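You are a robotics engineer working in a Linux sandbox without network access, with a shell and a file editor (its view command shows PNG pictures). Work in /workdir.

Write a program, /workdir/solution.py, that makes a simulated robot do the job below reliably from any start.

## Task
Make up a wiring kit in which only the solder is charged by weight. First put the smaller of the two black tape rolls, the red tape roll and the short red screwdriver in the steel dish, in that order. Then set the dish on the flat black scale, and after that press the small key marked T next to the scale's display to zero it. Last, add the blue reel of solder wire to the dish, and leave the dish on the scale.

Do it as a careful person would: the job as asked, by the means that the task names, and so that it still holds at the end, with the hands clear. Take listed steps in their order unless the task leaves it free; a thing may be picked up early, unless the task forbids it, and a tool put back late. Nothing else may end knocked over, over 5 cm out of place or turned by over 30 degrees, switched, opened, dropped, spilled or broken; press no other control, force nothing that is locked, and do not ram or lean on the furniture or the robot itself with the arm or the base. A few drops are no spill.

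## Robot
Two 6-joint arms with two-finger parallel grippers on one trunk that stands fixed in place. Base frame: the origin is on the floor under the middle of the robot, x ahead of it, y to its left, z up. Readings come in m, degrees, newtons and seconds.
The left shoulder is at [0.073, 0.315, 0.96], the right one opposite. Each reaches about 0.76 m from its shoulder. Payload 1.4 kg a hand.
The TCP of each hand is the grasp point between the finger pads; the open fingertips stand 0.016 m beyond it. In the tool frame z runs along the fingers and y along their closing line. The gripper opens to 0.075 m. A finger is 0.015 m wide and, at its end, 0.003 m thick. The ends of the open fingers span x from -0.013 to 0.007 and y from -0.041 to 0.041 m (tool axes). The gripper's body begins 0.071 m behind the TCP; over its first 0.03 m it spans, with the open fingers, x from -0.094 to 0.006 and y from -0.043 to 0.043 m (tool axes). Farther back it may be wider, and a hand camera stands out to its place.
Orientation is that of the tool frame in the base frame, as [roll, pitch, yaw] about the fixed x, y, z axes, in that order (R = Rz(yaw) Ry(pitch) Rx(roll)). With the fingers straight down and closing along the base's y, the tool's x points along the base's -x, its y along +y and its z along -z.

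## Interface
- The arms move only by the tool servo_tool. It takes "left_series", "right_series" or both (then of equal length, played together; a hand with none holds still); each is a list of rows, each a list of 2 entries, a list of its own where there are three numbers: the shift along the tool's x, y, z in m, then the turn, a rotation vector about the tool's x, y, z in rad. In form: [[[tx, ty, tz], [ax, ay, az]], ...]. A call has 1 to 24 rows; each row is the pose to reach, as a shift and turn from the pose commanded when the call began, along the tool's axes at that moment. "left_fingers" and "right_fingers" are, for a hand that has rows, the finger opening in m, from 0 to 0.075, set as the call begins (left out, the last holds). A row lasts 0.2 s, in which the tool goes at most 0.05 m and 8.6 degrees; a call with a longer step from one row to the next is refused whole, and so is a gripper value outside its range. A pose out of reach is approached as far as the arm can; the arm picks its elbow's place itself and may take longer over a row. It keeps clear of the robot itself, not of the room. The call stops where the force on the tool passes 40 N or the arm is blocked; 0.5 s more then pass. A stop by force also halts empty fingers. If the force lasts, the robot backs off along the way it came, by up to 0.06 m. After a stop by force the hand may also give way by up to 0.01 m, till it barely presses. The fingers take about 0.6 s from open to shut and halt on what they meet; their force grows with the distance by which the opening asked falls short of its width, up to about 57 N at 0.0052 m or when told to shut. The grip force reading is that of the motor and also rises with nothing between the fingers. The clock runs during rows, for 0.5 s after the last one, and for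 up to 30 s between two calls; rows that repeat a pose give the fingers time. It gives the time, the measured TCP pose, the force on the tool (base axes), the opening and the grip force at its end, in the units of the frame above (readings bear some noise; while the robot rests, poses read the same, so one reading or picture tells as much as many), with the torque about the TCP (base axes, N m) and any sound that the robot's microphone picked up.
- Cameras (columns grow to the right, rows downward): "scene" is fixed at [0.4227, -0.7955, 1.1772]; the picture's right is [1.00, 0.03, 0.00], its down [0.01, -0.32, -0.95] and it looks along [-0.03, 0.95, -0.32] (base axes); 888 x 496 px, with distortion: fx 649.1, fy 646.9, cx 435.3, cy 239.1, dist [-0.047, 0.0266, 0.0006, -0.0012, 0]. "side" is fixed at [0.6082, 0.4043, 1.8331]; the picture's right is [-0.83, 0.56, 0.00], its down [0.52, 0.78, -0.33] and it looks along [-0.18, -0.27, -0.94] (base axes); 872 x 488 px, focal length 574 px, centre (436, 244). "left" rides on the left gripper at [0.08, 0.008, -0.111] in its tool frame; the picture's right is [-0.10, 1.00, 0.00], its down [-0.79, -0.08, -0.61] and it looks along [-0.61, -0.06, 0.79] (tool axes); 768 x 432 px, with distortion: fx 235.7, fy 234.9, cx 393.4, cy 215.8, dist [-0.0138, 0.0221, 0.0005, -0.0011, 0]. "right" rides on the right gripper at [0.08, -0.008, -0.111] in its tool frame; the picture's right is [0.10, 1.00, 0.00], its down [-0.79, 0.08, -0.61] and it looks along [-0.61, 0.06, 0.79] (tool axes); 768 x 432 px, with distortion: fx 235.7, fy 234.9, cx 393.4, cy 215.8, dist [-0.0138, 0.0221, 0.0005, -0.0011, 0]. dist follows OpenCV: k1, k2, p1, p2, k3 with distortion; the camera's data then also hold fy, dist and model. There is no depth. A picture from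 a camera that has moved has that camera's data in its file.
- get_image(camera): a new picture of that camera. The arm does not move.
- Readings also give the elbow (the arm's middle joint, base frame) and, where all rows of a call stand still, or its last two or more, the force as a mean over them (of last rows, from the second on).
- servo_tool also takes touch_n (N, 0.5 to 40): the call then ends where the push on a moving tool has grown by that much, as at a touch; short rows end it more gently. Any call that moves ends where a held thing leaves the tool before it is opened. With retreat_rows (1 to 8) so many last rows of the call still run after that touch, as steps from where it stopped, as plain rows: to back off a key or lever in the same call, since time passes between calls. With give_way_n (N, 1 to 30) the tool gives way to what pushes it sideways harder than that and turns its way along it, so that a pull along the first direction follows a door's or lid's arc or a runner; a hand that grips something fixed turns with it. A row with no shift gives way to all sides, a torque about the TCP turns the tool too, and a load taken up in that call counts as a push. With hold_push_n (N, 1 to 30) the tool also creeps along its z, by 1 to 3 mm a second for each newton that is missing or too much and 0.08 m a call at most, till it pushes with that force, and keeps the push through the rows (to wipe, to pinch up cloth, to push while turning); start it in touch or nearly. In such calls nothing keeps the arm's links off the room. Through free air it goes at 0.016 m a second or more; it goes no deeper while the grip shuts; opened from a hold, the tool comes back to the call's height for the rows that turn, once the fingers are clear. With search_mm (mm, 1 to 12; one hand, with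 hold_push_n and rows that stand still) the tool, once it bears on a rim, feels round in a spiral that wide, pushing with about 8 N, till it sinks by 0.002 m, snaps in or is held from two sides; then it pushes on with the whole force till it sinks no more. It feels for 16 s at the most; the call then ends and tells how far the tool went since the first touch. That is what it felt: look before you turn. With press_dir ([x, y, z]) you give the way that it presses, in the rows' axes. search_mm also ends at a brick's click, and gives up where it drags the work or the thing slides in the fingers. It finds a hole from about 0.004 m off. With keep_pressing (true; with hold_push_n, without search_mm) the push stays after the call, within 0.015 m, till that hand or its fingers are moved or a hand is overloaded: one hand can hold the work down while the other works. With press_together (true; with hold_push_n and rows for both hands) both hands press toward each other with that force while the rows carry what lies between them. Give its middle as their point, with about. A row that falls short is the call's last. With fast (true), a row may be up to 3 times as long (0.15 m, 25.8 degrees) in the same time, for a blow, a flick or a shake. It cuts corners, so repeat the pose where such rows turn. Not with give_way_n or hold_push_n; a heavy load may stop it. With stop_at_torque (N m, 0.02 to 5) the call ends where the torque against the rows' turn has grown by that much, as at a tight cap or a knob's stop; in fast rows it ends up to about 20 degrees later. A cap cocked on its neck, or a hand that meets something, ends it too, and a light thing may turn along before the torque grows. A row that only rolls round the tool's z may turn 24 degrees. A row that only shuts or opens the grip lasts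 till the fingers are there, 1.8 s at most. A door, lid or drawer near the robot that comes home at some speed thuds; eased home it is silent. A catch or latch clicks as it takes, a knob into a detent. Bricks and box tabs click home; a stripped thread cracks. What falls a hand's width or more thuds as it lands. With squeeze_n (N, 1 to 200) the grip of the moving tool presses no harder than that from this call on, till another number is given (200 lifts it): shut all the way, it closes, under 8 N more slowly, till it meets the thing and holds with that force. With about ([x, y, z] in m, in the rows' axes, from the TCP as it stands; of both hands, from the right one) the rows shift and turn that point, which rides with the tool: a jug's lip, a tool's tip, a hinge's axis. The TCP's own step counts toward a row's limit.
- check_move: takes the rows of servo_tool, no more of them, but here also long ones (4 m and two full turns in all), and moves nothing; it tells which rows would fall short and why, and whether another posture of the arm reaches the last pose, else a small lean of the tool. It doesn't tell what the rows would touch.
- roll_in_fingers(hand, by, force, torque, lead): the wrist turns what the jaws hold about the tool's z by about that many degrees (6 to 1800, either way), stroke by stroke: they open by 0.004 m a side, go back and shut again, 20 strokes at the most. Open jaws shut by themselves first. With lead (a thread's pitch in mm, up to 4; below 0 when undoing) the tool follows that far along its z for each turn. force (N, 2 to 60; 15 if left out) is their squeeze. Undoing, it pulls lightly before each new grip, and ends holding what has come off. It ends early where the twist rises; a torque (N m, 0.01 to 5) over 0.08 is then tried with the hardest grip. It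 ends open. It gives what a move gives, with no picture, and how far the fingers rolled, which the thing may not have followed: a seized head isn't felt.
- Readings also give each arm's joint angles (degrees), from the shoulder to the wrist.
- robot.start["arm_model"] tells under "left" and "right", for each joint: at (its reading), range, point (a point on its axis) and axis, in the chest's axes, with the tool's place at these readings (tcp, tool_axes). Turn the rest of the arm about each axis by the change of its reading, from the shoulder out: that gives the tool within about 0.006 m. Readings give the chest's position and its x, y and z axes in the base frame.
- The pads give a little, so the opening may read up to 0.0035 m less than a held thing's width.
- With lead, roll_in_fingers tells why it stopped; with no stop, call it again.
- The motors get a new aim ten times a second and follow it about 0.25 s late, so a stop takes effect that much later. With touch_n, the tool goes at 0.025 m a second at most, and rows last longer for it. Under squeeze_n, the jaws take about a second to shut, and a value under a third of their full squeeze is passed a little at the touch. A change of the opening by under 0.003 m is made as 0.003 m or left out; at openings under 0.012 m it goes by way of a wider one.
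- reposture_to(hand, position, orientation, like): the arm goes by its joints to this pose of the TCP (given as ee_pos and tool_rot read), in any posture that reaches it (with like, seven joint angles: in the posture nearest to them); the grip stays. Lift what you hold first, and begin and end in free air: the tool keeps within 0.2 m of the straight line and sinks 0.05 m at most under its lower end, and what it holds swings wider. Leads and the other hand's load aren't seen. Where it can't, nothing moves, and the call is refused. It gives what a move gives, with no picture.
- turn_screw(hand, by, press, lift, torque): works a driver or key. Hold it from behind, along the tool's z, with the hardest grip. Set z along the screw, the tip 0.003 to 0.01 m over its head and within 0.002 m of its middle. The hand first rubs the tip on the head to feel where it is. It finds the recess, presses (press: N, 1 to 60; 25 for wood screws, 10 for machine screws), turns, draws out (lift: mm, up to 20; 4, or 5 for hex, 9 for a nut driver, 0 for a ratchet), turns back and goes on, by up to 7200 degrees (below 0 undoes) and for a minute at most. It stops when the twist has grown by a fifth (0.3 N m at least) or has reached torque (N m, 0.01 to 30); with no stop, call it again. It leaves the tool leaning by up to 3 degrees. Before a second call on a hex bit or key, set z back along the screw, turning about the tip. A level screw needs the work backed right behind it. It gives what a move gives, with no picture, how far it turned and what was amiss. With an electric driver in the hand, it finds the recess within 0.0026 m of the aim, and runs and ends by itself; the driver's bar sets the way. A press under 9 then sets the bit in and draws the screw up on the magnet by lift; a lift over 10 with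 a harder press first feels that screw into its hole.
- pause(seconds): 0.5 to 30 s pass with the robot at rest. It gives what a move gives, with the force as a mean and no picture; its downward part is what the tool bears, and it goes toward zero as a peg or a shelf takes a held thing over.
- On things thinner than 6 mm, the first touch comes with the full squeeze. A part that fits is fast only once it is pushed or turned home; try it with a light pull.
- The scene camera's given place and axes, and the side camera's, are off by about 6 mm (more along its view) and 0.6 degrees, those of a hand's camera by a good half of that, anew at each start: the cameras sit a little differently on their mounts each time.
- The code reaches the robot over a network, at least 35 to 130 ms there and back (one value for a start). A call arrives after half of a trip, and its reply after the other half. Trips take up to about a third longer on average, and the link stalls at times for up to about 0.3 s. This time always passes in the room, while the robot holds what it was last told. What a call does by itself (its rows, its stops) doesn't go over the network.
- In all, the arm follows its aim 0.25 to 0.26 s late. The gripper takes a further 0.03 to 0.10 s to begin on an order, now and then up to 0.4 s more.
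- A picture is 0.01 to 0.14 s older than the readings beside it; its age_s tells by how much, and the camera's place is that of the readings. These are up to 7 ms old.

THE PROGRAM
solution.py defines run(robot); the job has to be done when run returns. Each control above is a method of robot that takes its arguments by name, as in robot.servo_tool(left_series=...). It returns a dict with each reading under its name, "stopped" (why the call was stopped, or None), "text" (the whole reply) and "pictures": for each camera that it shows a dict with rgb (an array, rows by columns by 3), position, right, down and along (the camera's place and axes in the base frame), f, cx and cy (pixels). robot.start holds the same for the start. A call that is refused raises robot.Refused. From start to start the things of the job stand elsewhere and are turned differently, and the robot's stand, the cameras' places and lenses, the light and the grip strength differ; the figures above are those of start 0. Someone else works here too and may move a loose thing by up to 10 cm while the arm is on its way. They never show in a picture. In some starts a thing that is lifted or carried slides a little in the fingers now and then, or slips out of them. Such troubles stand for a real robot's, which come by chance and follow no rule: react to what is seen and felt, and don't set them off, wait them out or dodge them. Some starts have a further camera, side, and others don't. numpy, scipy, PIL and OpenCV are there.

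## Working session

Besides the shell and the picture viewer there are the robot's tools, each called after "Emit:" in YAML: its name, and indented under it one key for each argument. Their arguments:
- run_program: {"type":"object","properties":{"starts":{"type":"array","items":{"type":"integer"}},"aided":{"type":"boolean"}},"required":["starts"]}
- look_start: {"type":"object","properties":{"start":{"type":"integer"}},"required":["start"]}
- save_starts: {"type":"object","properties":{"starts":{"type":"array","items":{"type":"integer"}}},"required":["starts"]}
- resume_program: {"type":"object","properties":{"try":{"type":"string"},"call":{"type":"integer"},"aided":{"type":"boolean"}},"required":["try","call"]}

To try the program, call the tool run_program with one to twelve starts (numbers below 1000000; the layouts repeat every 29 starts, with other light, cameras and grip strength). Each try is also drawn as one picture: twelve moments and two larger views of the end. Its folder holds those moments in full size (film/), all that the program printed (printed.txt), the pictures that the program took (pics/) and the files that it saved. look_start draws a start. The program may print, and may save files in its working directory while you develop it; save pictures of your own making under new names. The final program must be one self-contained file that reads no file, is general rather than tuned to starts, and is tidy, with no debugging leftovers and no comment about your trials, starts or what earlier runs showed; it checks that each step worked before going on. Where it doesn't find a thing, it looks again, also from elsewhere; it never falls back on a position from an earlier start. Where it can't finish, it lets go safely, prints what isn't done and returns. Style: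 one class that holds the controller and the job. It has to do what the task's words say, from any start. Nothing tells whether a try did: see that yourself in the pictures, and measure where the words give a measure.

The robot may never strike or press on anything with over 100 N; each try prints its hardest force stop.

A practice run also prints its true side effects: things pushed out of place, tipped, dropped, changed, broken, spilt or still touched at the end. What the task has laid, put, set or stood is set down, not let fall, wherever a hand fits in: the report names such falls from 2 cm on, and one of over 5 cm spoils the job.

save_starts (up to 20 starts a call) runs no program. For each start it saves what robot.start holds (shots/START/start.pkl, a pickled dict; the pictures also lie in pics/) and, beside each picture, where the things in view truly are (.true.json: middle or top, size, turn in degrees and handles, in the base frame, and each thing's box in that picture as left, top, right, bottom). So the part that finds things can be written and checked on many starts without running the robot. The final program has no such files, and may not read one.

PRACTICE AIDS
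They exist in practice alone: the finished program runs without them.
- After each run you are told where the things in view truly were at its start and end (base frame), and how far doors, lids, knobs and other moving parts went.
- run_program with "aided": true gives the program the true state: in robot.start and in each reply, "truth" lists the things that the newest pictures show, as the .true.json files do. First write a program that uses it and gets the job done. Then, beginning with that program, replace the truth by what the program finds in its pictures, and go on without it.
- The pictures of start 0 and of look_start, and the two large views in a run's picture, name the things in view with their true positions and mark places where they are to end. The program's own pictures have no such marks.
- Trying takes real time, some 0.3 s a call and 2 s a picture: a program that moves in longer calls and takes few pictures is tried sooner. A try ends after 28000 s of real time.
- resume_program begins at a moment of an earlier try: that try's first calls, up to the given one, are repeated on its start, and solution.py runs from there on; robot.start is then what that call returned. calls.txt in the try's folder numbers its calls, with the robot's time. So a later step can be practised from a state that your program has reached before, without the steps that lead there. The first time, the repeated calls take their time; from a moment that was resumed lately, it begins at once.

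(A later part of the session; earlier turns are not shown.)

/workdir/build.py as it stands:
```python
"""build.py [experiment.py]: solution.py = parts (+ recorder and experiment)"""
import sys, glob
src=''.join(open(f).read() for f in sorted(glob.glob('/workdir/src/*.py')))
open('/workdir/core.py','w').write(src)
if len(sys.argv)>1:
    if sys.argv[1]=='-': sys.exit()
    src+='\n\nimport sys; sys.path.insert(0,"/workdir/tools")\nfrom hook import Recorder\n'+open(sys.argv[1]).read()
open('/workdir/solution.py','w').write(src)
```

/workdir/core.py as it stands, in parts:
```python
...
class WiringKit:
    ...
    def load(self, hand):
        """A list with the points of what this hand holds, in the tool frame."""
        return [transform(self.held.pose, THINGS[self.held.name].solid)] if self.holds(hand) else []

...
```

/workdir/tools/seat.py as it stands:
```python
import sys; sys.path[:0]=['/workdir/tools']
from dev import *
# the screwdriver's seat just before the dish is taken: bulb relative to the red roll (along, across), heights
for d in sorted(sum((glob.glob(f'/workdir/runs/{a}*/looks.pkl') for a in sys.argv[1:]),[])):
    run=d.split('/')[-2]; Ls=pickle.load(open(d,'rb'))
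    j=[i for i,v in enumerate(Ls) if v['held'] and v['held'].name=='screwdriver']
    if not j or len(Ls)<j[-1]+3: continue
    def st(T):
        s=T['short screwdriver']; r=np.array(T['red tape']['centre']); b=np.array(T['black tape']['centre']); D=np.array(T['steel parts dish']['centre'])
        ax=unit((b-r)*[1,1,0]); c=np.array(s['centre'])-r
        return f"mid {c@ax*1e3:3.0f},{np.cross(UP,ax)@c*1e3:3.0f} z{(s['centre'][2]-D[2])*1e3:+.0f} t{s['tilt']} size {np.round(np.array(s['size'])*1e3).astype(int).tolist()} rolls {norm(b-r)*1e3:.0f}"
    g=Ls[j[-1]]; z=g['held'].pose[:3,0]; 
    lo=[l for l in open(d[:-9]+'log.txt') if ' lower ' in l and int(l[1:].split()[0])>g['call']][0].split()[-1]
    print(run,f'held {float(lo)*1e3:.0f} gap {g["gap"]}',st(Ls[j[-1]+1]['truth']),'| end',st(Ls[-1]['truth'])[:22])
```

Emit:
run_program:
  starts: [93,94,95,96,97,98]
  aided: true

```text
start 93: the program ran to its end; ended at 459 s after 249 calls; force stops 0; side effects: none; picture: runs/029_start93/film.png
truly, at the start (base frame, m): insulating tape middle [0.543, 0.308, 0.786], turned -90.0 degrees; steel parts dish middle [0.424, 0.327, 0.783], turned -92.0 degrees; insulating tape middle [0.552, 0.295, 0.768], turned -90.0 degrees; short screwdriver middle [0.732, 0.303, 0.77], turned -99.0 degrees; kitchen scale middle [0.507, -0.204, 0.769], turned -99.0 degrees; kitchen scale tare button middle [0.414, -0.246, 0.779], slid to -0.0 (shut 0.0, open 0.002); solder reel middle [0.386, 0.034, 0.783], turned 91.0 degrees; handle rest middle [0.439, 0.13, 0.808], turned -152.0 degrees; soldering iron middle [0.559, 0.195, 0.837], turned 28.0 degrees; guitar string middle [0.502, 0.577, 0.777]; guitar string middle [0.501, 0.509, 0.767]; slip-joint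 pliers handle middle [0.545, 0.146, 0.768], turned to 0.0 degrees (shut 0.0, open 28.0); slip-joint pliers middle [0.555, 0.172, 0.768], turned -155.0 degrees; guitar string middle [0.488, 0.753, 0.815]; guitar string middle [0.543, 0.591, 0.776]; guitar string middle [0.491, 0.757, 0.813]
truly, at the end (base frame, m): insulating tape middle [0.505, -0.229, 0.801], turned 146.0 degrees; steel parts dish middle [0.511, -0.193, 0.799], turned -174.0 degrees; insulating tape middle [0.539, -0.186, 0.8], turned 164.0 degrees; short screwdriver middle [0.524, -0.209, 0.819], turned 152.0 degrees; kitchen scale middle [0.507, -0.204, 0.769], turned -99.0 degrees; kitchen scale tare button middle [0.414, -0.246, 0.779], slid to -0.0 (shut 0.0, open 0.002); solder reel middle [0.483, -0.181, 0.815], turned -6.0 degrees; guitar string middle [0.501, 0.509, 0.767]; guitar string middle [0.502, 0.577, 0.777]; guitar neck middle [0.579, 0.56, 0.781], turned -33.0 degrees
truly, parts that move: kitchen scale tare button slides from 0 (shut) to 2 (open) mm: -0 at the start, -0 to 2 on the way, -0 at the end; slip-joint pliers handle turns from 0 (shut) to 28 (open) degrees: 0 at the start, 0 to 0 on the way, 0 at the end; long-nose pliers handle turns from 0 (shut) to 28 (open) degrees: -0 at the start, -0 to -0 on the way, -0 at the end; sixth tuner key turns from 0 (shut) to 360 (open) degrees: -0 at the start, -0 to -0 on the way, -0 at the end; fifth tuner key turns from 0 (shut) to 360 (open) degrees: -0 at the start, -0 to -0 on the way, -0 at the end; third tuner key turns from 0 (shut) to 360 (open) degrees: -0 at the start, -0 to -0 on the way, -0 at the end; second tuner key turns from 0 (shut) to 360 (open) degrees: -0 at the start, -0 to -0 on the way, -0 at the end
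The wiring kit is made up.

start 94: the program ran to its end; ended at 458 s after 256 calls; force stops 0; side effects: none; picture: runs/029_start94/film.png
truly, at the start (base frame, m): insulating tape middle [0.543, 0.258, 0.786], turned -90.0 degrees; steel parts dish middle [0.424, 0.277, 0.783], turned -92.0 degrees; insulating tape middle [0.552, 0.245, 0.768], turned -90.0 degrees; short screwdriver middle [0.732, 0.253, 0.77], turned -99.0 degrees; kitchen scale middle [0.466, -0.248, 0.769], turned 71.0 degrees; kitchen scale tare button middle [0.565, -0.224, 0.779], slid to -0.0 (shut 0.0, open 0.002); solder reel middle [0.526, -0.045, 0.783], turned 78.0 degrees; handle rest middle [0.439, 0.08, 0.808], turned -152.0 degrees; soldering iron middle [0.559, 0.145, 0.837], turned 28.0 degrees; guitar string middle [0.502, 0.527, 0.777]; guitar string middle [0.501, 0.459, 0.767]; guitar string middle [0.488, 0.703, 0.815]; guitar string middle [0.491, 0.707, 0.813]; guitar string middle [0.483, 0.716, 0.814]; slip-joint pliers handle middle [0.545, 0.096, 0.768], turned to 0.0 degrees (shut 0.0, open 28.0); guitar string middle [0.543, 0.541, 0.776]
truly, at the end (base frame, m): insulating tape middle [0.463, -0.269, 0.801], turned -77.0 degrees; steel parts dish middle [0.442, -0.24, 0.799], turned -130.0 degrees; insulating tape middle [0.461, -0.218, 0.8], turned -154.0 degrees; short screwdriver middle [0.469, -0.245, 0.819], turned -156.0 degrees; kitchen scale middle [0.466, -0.248, 0.769], turned 71.0 degrees; kitchen scale tare button middle [0.565, -0.224, 0.779], slid to -0.0 (shut 0.0, open 0.002); solder reel middle [0.413, -0.249, 0.815], turned 45.0 degrees; string offcut middle [0.464, 0.538, 0.763]; guitar string middle [0.502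, 0.527, 0.777]; guitar string middle [0.501, 0.459, 0.767]; guitar string middle [0.488, 0.703, 0.815]; guitar string middle [0.543, 0.541, 0.776]; guitar string middle [0.491, 0.707, 0.813]; guitar string middle [0.483, 0.716, 0.814]; guitar neck middle [0.579, 0.51, 0.781], turned -33.0 degrees
truly, parts that move: kitchen scale tare button slides from 0 (shut) to 2 (open) mm: -0 at the start, -0 to 2 on the way, -0 at the end; slip-joint pliers handle turns from 0 (shut) to 28 (open) degrees: 0 at the start, 0 to 0 on the way, 0 at the end; sixth tuner key turns from 0 (shut) to 360 (open) degrees: -0 at the start, -0 to -0 on the way, -0 at the end; long-nose pliers handle turns from 0 (shut) to 28 (open) degrees: -0 at the start, -0 to -0 on the way, -0 at the end; fifth tuner key turns from 0 (shut) to 360 (open) degrees: -0 at the start, -0 to -0 on the way, -0 at the end; third tuner key turns from 0 (shut) to 360 (open) degrees: -0 at the start, -0 to -0 on the way, -0 at the end; second tuner key turns from 0 (shut) to 360 (open) degrees: -0 at the start, -0 to -0 on the way, -0 at the end; fourth tuner key turns from 0 (shut) to 360 (open) degrees: -0 at the start, -0 to -0 on the way, -0 at the end
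The wiring kit is made up.

start 95: the program ran to its end; ended at 481 s after 257 calls; force stops 0; side effects: none; picture: runs/029_start95/film.png
truly, at the start (base frame, m): insulating tape middle [0.493, 0.258, 0.786], turned -90.0 degrees; steel parts dish middle [0.374, 0.277, 0.783], turned -92.0 degrees; insulating tape middle [0.502, 0.245, 0.768], turned -90.0 degrees; short screwdriver middle [0.682, 0.253, 0.77], turned -99.0 degrees; kitchen scale middle [0.407, -0.244, 0.769], turned -94.0 degrees; kitchen scale tare button middle [0.317, -0.293, 0.779], slid to -0.0 (shut 0.0, open 0.002); solder reel middle [0.454, -0.036, 0.783], turned -136.0 degrees; handle rest middle [0.389, 0.08, 0.808], turned -152.0 degrees; string offcut middle [0.414, 0.538, 0.763]; soldering iron middle [0.509, 0.145, 0.837], turned 28.0 degrees; guitar string middle [0.452, 0.527, 0.777]; guitar string middle [0.451, 0.459, 0.767]; guitar string middle [0.438, 0.703, 0.815]; guitar string middle [0.44, 0.707, 0.813]; guitar string middle [0.433, 0.716, 0.814]; guitar string middle [0.493, 0.541, 0.776]
truly, at the end (base frame, m): insulating tape middle [0.463, -0.263, 0.801], turned -67.0 degrees; steel parts dish middle [0.433, -0.242, 0.799], turned -109.0 degrees; insulating tape middle [0.436, -0.21, 0.8], turned 131.0 degrees; short screwdriver middle [0.451, -0.228, 0.817], turned -151.0 degrees; kitchen scale middle [0.407, -0.244, 0.769], turned -94.0 degrees; kitchen scale tare button middle [0.317, -0.293, 0.779], slid to -0.0 (shut 0.0, open 0.002); solder reel middle [0.403, -0.268, 0.815], turned -135.0 degrees; guitar string middle [0.452, 0.527, 0.777]; guitar string middle [0.451, 0.459, 0.767]; guitar string middle [0.493, 0.541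, 0.776]; guitar neck middle [0.529, 0.51, 0.781], turned -33.0 degrees; long-nose pliers middle [0.567, 0.314, 0.766], turned -173.0 degrees; long-nose pliers handle middle [0.549, 0.298, 0.766], turned to -0.0 degrees (shut 0.0, open 28.0); large screwdriver middle [0.641, 0.398, 0.773], turned -65.0 degrees; sixth tuner key middle [0.609, 0.401, 0.795], turned to -0.0 degrees (shut 0.0, open 360.0)
truly, parts that move: kitchen scale tare button slides from 0 (shut) to 2 (open) mm: -0 at the start, -0 to 2.1 on the way, -0 at the end; sixth tuner key turns from 0 (shut) to 360 (open) degrees: -0 at the start, -0 to -0 on the way, -0 at the end; long-nose pliers handle turns from 0 (shut) to 28 (open) degrees: -0 at the start, -0 to -0 on the way, -0 at the end; fifth tuner key turns from 0 (shut) to 360 (open) degrees: -0 at the start, -0 to -0 on the way, -0 at the end; fourth tuner key turns from 0 (shut) to 360 (open) degrees: -0 at the start, -0 to -0 on the way, -0 at the end; slip-joint pliers handle turns from 0 (shut) to 28 (open) degrees: 0 at the start, 0 to 0 on the way, 0 at the end
Mishap: stopped in row 10 (right hand): the held thing left the tool; the commanded pose is now the measured one
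The wiring kit is made up.

start 96: the program ran to its end; ended at 542 s after 267 calls; force stops 0; side effects: none; picture: runs/029_start96/film.png
truly, at the start (base frame, m): insulating tape middle [0.543, 0.208, 0.786], turned -90.0 degrees; steel parts dish middle [0.424, 0.227, 0.783], turned -92.0 degrees; insulating tape middle [0.552, 0.195, 0.768], turned -90.0 degrees; short screwdriver middle [0.732, 0.203, 0.77], turned -99.0 degrees; kitchen scale middle [0.476, -0.238, 0.769], turned 70.0 degrees; kitchen scale tare button middle [0.576, -0.216, 0.779], slid to -0.0 (shut 0.0, open 0.002); solder reel middle [0.467, -0.065, 0.783], turned -74.0 degrees; handle rest middle [0.439, 0.03, 0.808], turned -152.0 degrees; soldering iron middle [0.559, 0.095, 0.837], turned 28.0 degrees; string offcut middle [0.464, 0.488, 0.763]; guitar string middle [0.502, 0.477, 0.777]; guitar string middle [0.488, 0.653, 0.815]; guitar string middle [0.483, 0.666, 0.814]; guitar string middle [0.491, 0.657, 0.813]; slip-joint pliers handle middle [0.545, 0.046, 0.768], turned to 0.0 degrees (shut 0.0, open 28.0); guitar string middle [0.501, 0.409, 0.767]
truly, at the end (base frame, m): insulating tape middle [0.437, -0.26, 0.801], turned 162.0 degrees; steel parts dish middle [0.464, -0.237, 0.799], turned 150.0 degrees; insulating tape middle [0.488, -0.255, 0.8], turned 151.0 degrees; short screwdriver middle [0.46, -0.253, 0.819], turned 93.0 degrees; kitchen scale middle [0.476, -0.238, 0.769], turned 70.0 degrees; kitchen scale tare button middle [0.576, -0.216, 0.779], slid to -0.0 (shut 0.0, open 0.002); solder reel middle [0.452, -0.21, 0.815], turned -63.0 degrees; string offcut middle [0.464, 0.488, 0.763]; guitar string middle [0.502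, 0.477, 0.777]; guitar string middle [0.501, 0.409, 0.767]; guitar string middle [0.488, 0.653, 0.815]; guitar string middle [0.543, 0.491, 0.776]; guitar neck middle [0.579, 0.46, 0.781], turned -33.0 degrees
truly, parts that move: kitchen scale tare button slides from 0 (shut) to 2 (open) mm: -0 at the start, -0 to 2 on the way, -0 at the end; slip-joint pliers handle turns from 0 (shut) to 28 (open) degrees: 0 at the start, 0 to 0 on the way, 0 at the end; sixth tuner key turns from 0 (shut) to 360 (open) degrees: -0 at the start, -0 to -0 on the way, -0 at the end; fifth tuner key turns from 0 (shut) to 360 (open) degrees: -0 at the start, -0 to -0 on the way, -0 at the end; long-nose pliers handle turns from 0 (shut) to 28 (open) degrees: -0 at the start, -0 to -0 on the way, -0 at the end; fourth tuner key turns from 0 (shut) to 360 (open) degrees: -0 at the start, -0 to -0 on the way, -0 at the end; third tuner key turns from 0 (shut) to 360 (open) degrees: -0 at the start, -0 to -0 on the way, -0 at the end
The wiring kit is made up.

start 97: the program ran to its end; ended at 493 s after 263 calls; force stops 0; side effects: none; picture: runs/029_start97/film.png
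truly, at the start (base frame, m): insulating tape middle [0.543, 0.308, 0.786], turned -90.0 degrees; steel parts dish middle [0.424, 0.327, 0.783], turned -92.0 degrees; insulating tape middle [0.552, 0.295, 0.768], turned -90.0 degrees; short screwdriver middle [0.732, 0.303, 0.77], turned -99.0 degrees; kitchen scale middle [0.485, -0.17, 0.769], turned -102.0 degrees; kitchen scale tare button middle [0.39, -0.207, 0.779], slid to -0.0 (shut 0.0, open 0.002); solder reel middle [0.51, 0.0, 0.783], turned -171.0 degrees; handle rest middle [0.439, 0.13, 0.808], turned -152.0 degrees; guitar string middle [0.502, 0.577, 0.777]; guitar string middle [0.501, 0.509, 0.767]; soldering iron middle [0.559, 0.195, 0.837], turned 28.0 degrees; guitar string middle [0.543, 0.591, 0.776]; guitar string middle [0.488, 0.753, 0.815]; guitar string middle [0.491, 0.757, 0.813]; guitar string middle [0.483, 0.766, 0.814]; guitar neck middle [0.579, 0.56, 0.781], turned -33.0 degrees
truly, at the end (base frame, m): insulating tape middle [0.509, -0.201, 0.801], turned -171.0 degrees; steel parts dish middle [0.487, -0.171, 0.799], turned -140.0 degrees; insulating tape middle [0.503, -0.148, 0.8], turned -146.0 degrees; short screwdriver middle [0.5, -0.176, 0.819], turned -180.0 degrees; kitchen scale middle [0.485, -0.17, 0.769], turned -102.0 degrees; kitchen scale tare button middle [0.39, -0.207, 0.779], slid to -0.0 (shut 0.0, open 0.002); solder reel middle [0.451, -0.187, 0.815], turned -141.0 degrees; guitar string middle [0.501, 0.509, 0.767]; guitar string middle [0.502, 0.577, 0.777]; guitar string middle [0.543, 0.591, 0.776]; guitar neck middle [0.579, 0.56, 0.781], turned -33.0 degrees; guitar string middle [0.488, 0.753, 0.815]; guitar string middle [0.491, 0.757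, 0.813]; guitar string middle [0.483, 0.766, 0.814]; long-nose pliers middle [0.618, 0.364, 0.766], turned -173.0 degrees; handle rest middle [0.439, 0.13, 0.808], turned -152.0 degrees
truly, parts that move: kitchen scale tare button slides from 0 (shut) to 2 (open) mm: -0 at the start, -0 to 2 on the way, -0 at the end; long-nose pliers handle turns from 0 (shut) to 28 (open) degrees: -0 at the start, -0 to -0 on the way, -0 at the end; sixth tuner key turns from 0 (shut) to 360 (open) degrees: -0 at the start, -0 to -0 on the way, -0 at the end; fifth tuner key turns from 0 (shut) to 360 (open) degrees: -0 at the start, -0 to -0 on the way, -0 at the end; slip-joint pliers handle turns from 0 (shut) to 28 (open) degrees: 0 at the start, 0 to 0 on the way, 0 at the end; third tuner key turns from 0 (shut) to 360 (open) degrees: -0 at the start, -0 to -0 on the way, -0 at the end
The wiring kit is made up.

start 98: the program ran to its end; ended at 442 s after 247 calls; force stops 0; side effects: none; picture: runs/029_start98/film.png
truly, at the start (base frame, m): insulating tape middle [0.543, 0.258, 0.786], turned -90.0 degrees; steel parts dish middle [0.424, 0.277, 0.783], turned -92.0 degrees; insulating tape middle [0.552, 0.245, 0.768], turned -90.0 degrees; short screwdriver middle [0.732, 0.253, 0.77], turned -99.0 degrees; kitchen scale middle [0.523, -0.199, 0.769], turned 6.0 degrees; kitchen scale tare button middle [0.586, -0.279, 0.779], slid to -0.0 (shut 0.0, open 0.002); solder reel middle [0.429, -0.012, 0.783], turned -78.0 degrees; handle rest middle [0.439, 0.08, 0.808], turned -152.0 degrees; string offcut middle [0.464, 0.538, 0.763]; guitar string middle [0.502, 0.527, 0.777]; guitar string middle [0.501, 0.459, 0.767]; soldering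 iron middle [0.559, 0.145, 0.837], turned 28.0 degrees; guitar string middle [0.488, 0.703, 0.815]; guitar string middle [0.49, 0.707, 0.813]; guitar string middle [0.483, 0.716, 0.814]; guitar string middle [0.543, 0.541, 0.776]
truly, at the end (base frame, m): insulating tape middle [0.54, -0.187, 0.801], turned -48.0 degrees; steel parts dish middle [0.506, -0.175, 0.799], turned -91.0 degrees; insulating tape middle [0.504, -0.143, 0.8], turned -100.0 degrees; short screwdriver middle [0.526, -0.16, 0.819], turned -125.0 degrees; kitchen scale middle [0.523, -0.199, 0.769], turned 6.0 degrees; kitchen scale tare button middle [0.586, -0.279, 0.779], slid to -0.0 (shut 0.0, open 0.002); solder reel middle [0.483, -0.208, 0.815], turned -108.0 degrees; string offcut middle [0.464, 0.538, 0.763]; guitar string middle [0.502, 0.527, 0.777]; guitar string middle [0.501, 0.459, 0.767]; guitar string middle [0.543, 0.541, 0.776]; guitar neck middle [0.579, 0.51, 0.781], turned -33.0 degrees; long-nose pliers middle [0.617, 0.314, 0.766], turned -173.0 degrees
truly, parts that move: kitchen scale tare button slides from 0 (shut) to 2 (open) mm: -0 at the start, -0 to 2 on the way, -0 at the end; sixth tuner key turns from 0 (shut) to 360 (open) degrees: -0 at the start, -0 to -0 on the way, -0 at the end; long-nose pliers handle turns from 0 (shut) to 28 (open) degrees: -0 at the start, -0 to -0 on the way, -0 at the end; fifth tuner key turns from 0 (shut) to 360 (open) degrees: -0 at the start, -0 to -0 on the way, -0 at the end; slip-joint pliers handle turns from 0 (shut) to 28 (open) degrees: 0 at the start, 0 to 0 on the way, 0 at the end; third tuner key turns from 0 (shut) to 360 (open) degrees: -0 at the start, -0 to -0 on the way, -0 at the end; fourth tuner key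 turns from 0 (shut) to 360 (open) degrees: -0 at the start, -0 to -0 on the way, -0 at the end; second tuner key turns from 0 (shut) to 360 (open) degrees: -0 at the start, -0 to -0 on the way, -0 at the end
The wiring kit is made up.
```

```bash
cd /workdir; python3 tools/sum.py 029 | sed 's/| lid off [0-9]*//; s/| screwdriver bit off [0-9]*//; s/.screwdriver bit.: \[[^]]*\]//'; python3 tools/seat.py 029; python3 tools/reel.py 029; python3 tools/rel.py 029_start95 029_start96; grep -n 'PRINT\|>find\|>recover\|confirm.*False\|>put_in\|>move\|>zero' runs/029_start9[56]/log.txt | cut -c14-120
```

```text
029_start93 L6 calls 250 t 459 dish off 12 z799 t0 | black r36 z+2 t0 red r29 z+1 t0 driver r21 z+20 t92 reel r30 z+16 t0  MOVED {'black': [162]}
029_start94 L7 calls 257 t 458 dish off 25 z799 t0 | black r36 z+2 t0 red r29 z+1 t0 driver r27 z+20 t92 reel r30 z+16 t0   MOVED {}
029_start95 L8 calls 258 t 481 dish off 26 z799 t0 | black r37 z+2 t0 red r32 z+1 t0 driver r23 z+18 t88 reel r40 z+16 t0   MOVED {}
     [221] stopped in row 10 (right hand): the held thing left the tool; the commanded pose is now the measured one
029_start96 L9 calls 268 t 542 dish off 12 z799 t0 | black r35 z+2 t0 red r30 z+1 t0 driver r16 z+20 t92 reel r30 z+16 t0  
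029_start97 L10 calls 264 t 493 dish off 2 z799 t0 | black r37 z+2 t0 red r28 z+1 t0 driver r14 z+20 t92 reel r39 z+16 t0   MOVED {}
029_start98 L11 calls 248 t 442 dish off 29 z799 t0 | black r36 z+2 t0 red r32 z+1 t0 driver r25 z+20 t92 reel r40 z+16 t0   MOVED {}
029_start93 held 0 gap 0.0241 mid  28,  2 z+20 t90 size [27, 27, 94] rolls 59 | end mid  27,  2 z+20 t92 s
029_start94 held 2 gap 0.0239 mid  27,  7 z+20 t90 size [27, 27, 94] rolls 51 | end mid  27,  7 z+20 t92 s
029_start95 held 3 gap 0.024 mid  24,  5 z+19 t86 size [27, 27, 94] rolls 59 | end mid  23,  5 z+18 t88 s
029_start96 held 3 gap 0.0244 mid  27, -4 z+20 t90 size [27, 27, 94] rolls 51 | end mid  28, -5 z+20 t92 s
029_start97 held 0 gap 0.0229 mid  28, -5 z+20 t90 size [27, 27, 94] rolls 54 | end mid  27, -6 z+20 t92 s
029_start98 held 3 gap 0.0242 mid  27,  6 z+20 t90 size [27, 27, 94] rolls 57 | end mid  27,  6 z+20 t92 s
029_start93 bel  39,  0 true  41, -1 t1 | red -23, 18 bel -23, 17 blk  -9,-35 | gaps 12 11 | y·out 0.1 held -0 end  35, -2 z16 t0 dish   0,  0 drv z20
029_start94 bel  36,  0 true  36,  0 t1 | red -25, 15 bel -25, 14 blk -11,-34 | gaps 8 9 | y·out 0.0 held 1 end  34, -1 z16 t0 dish   0,  0 drv z20
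029_start95 bel  40,  0 true  39,  0 t0 | red -21, 24 bel -22, 24 blk -12,-35 | gaps 10 13 | y·out 0.0 held -0 end  35, -3 z16 t0 dish   0,  0 drv z18
029_start96 bel  38, -0 true  43, -2 t2 | red -25, 16 bel -24, 16 blk -10,-33 | gaps 16 13 | y·out 0.1 held 2 end  34, -1 z16 t0 dish   1,  0 drv z20
029_start97 bel  37,  0 true  37, -0 t1 | red -21, 18 bel -21, 20 blk -14,-34 | gaps 6 12 | y·out 0.1 held -1 end  35, -5 z16 t0 dish   0,  0 drv z20
029_start98 bel  34, -0 true  35,  2 t1 | red -23, 23 bel -22, 23 blk -13,-34 | gaps 7 11 | y·out 0.0 held 1 end  36, -3 z16 t0 dish   0,  0 drv z20
029_start95
    #98 n2 g0.054 t2 z0.783 red[0, -1, -9]
029_start96
    #66 n2 g0.0444 t2 z0.783 black[0, 1, -9]
t95/log.txt:16:[45 169s] >put_in_dish black tape
t95/log.txt:50:[73 248s]   >find left dish
t95/log.txt:60:[77 262s] >put_in_dish red tape
t95/log.txt:94:[104 336s]   >find left dish
t95/log.txt:106:[108 348s] >put_in_dish screwdriver
t95/log.txt:140:[137 411s]   >find left dish
t95/log.txt:154:[141 425s] >move_dish 
t95/log.txt:189:[176 523s]   >find right dish
t95/log.txt:203:[180 536s] >zero_scale 
t95/log.txt:222:[195 570s]   >find right dish
t95/log.txt:236:[200 584s] >put_in_dish reel
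t95/log.txt:257:[221 611s] PRINT Mishap: stopped in row 10 (right hand): the held thing left the tool; the 
t95/log.txt:258:[221 611s] >recover 
t95/log.txt:260:[223 615s]  >find right reel
t95/log.txt:268:[227 627s] >put_in_dish reel
t95/log.txt:302:[252 676s]   >find right dish
t95/log.txt:319:[257 698s] PRINT The wiring kit is made up.
t96/log.txt:16:[45 163s] >put_in_dish black tape
t96/log.txt:50:[71 252s]   >find left dish
t96/log.txt:60:[76 275s] >put_in_dish red tape
t96/log.txt:94:[104 328s]   >find left dish
t96/log.txt:106:[109 348s] >put_in_dish screwdriver
t96/log.txt:140:[143 421s]   >find left dish
t96/log.txt:154:[148 439s] >move_dish 
t96/log.txt:164:[155 455s]    confirm dish  -> False 
t96/log.txt:165:[155 455s]    >find right dish
t96/log.txt:179:[166 482s]    confirm dish  -> False 
t96/log.txt:195:[185 559s]   confirm scale  -> False 
t96/log.txt:196:[185 559s]   >find right scale
t96/log.txt:218:[205 660s]   >find right dish
t96/log.txt:232:[210 682s] >zero_scale 
t96/log.txt:251:[225 722s]   >find right dish
t96/log.txt:269:[232 758s] >put_in_dish reel
t96/log.txt:303:[261 844s]   >find right dish
t96/log.txt:320:[267 875s] PRINT The wiring kit is made up.
```

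```bash
cd /workdir && cat > tools/slips.py <<'E'
import sys,glob,pickle,numpy as np
def tr(r):
    T={}
    for t in r.get('truth') or []:
        n=t['name']
        if n=='insulating tape': n='black' if min(sorted(t['size'])[1:])<0.05 else 'red'
        T[{'short screwdriver':'driver','solder reel':'reel','steel parts dish':'dish'}.get(n,n)]=t
    return T
seen=set()
for f in sorted(sum((glob.glob(f'/workdir/runs/{a}*/log.pkl') for a in sys.argv[1:]),[])):
    run=f.split('/')[-2]; L=pickle.load(open(f,'rb')); ev=[]
    if len(L)<100: continue
    seen.add(run.split('start')[1])
    for i,(n,k,r) in enumerate(L):
        if n!='servo_tool': continue
        h='left' if 'left_series' in k else 'right'
        g0=L[i-1][2].get(h+'_finger_gap',0)
        if h+'_fingers' not in k and g0>0.0015 and (r[h+'_finger_gap']<g0-0.01 or r[h+'_finger_gap']<0.0012 or 'left the tool' in (r['stopped'] or '')):
            nm={4:'black',5:'red',2:'driver',0:'dish'}.get(int(g0*100),'?'); nm='reel' if 0.048<g0<0.0525 else nm
            T={}
            for j in range(i,min(i+12,len(L))): T.update(tr(L[j][2]))
            t=T.get(nm); p=np.array(r[h+'_ee_pos'])
            ev.append(f"#{i} {nm} row {(r['stopped'] or '')[15:17]}/{len(k[h+'_series'])} tool {p.round(2).tolist()} -> "+(f"{np.round(t['centre'],3).tolist()} t{t['tilt']}" if t else 'unseen'))
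    if ev: print(run,open(f[:-7]+'printed.txt').read().strip().splitlines()[-1][:40]); [print('    ',e) for e in ev]
print(len(seen),'starts')
E
python3 tools/slips.py 01 02
```

```text
015_start0 Not done: set the dish on the scale; zer
     #173 driver row 2 /2 tool [0.41, 0.37, 0.81] -> [0.439, 0.328, 0.82] t144
     #192 dish row 12/17 tool [0.36, 0.06, 0.97] -> [0.392, 0.03, 0.798] t28
018_start77 The wiring kit is made up.
     #214 reel row 7 /18 tool [0.4, 0.0, 0.87] -> [0.407, 0.018, 0.783] t0
018_start83 The wiring kit is made up.
     #215 reel row 2 /23 tool [0.48, 0.03, 0.83] -> [0.49, 0.02, 0.783] t0
022_start86 Not done: set the dish on the scale; zer
     #89 red row 8 /9 tool [0.5, 0.29, 0.81] -> [0.493, 0.299, 0.771] t6
029_start95 The wiring kit is made up.
     #220 reel row 10/10 tool [0.45, -0.03, 0.83] -> [0.447, -0.036, 0.783] t0
43 starts
```

```bash
cd /workdir && rm -rf /tmp/src_bak8 && cp -r src /tmp/src_bak8 && python3 build.py - && awk 'length>120{print FILENAME":"FNR": "length}' src/*.py | tr '\n' ' '; python3 -m pyflakes core.py 2>&1 | head; python3 -m pycodestyle --max-line-length=120 core.py 2>&1 | head -3; python3 --version; grep -n 'clear_part\|gripper_parts\|arm\.view\|\.clear\b' src/*.py | cut -c1-150
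```

```text
src/b_camera.py:16: 127 src/b_camera.py:39: 132 src/b_camera.py:41: 122 src/c_things.py:12: 126 src/c_things.py:55: 129 src/c_things.py:59: 129 src/c_things.py:62: 121 src/c_things.py:66: 124 src/c_things.py:72: 135 src/c_things.py:78: 128 src/c_things.py:89: 123 src/c_things.py:127: 123 src/c_things.py:219: 129 src/c_things.py:230: 122 src/f_motion.py:146: 122 src/f_motion.py:170: 122 src/g_plan.py:100: 122 src/g_plan.py:102: 135 src/g_plan.py:115: 129 src/g_plan.py:133: 127 src/g_plan.py:138: 126 src/g_plan.py:163: 127 src/h_job.py:34: 122 
python3.13: No module named pyflakes
python3.13: No module named pycodestyle
Python 3.13.15
src/b_camera.py:37:def gripper_parts(gap):
src/b_camera.py:46:def clear_part(view, mount, parts):
src/b_camera.py:76:    seen = grid[sample(view.clear, project(view, grid)) > 0]
src/b_camera.py:80:    usable = cv2.erode(sample(view.clear, pixels), np.ones((9, 9)))
src/c_things.py:98:    colours = sample(view.rgb, pixels)[sample(view.clear, pixels) > 0.99].astype(np.float32)
src/c_things.py:125:            value, clear = sample(view.channels[each.channel], pixels), sample(view.clear, pixels) > 0.99
src/c_things.py:190:    return (0.2 - 1.2 * bare) * view.clear
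src/f_motion.py:146:        view.clear = clear_part(view, nudged(arm.mount, arm.errors[12:]), gripper_parts(self.gap(hand)) + self.load(hand))
src/f_motion.py:147:        arm.view = view
src/f_motion.py:207:            view.clear = clear_part(view, nudged(view.mount, self.arms[view.hand].errors[12:]), gripper_parts(OPEN))
src/g_plan.py:74:        camera = Record(pose=arm.mount, lens=arm.view.lens, dist=arm.view.dist, rgb=arm.view.rgb)
src/g_plan.py:75:        clear = clear_part(camera, arm.mount, gripper_parts(self.gap(hand)) + self.load(hand))
src/h_job.py:27:        self.missing.clear()
```

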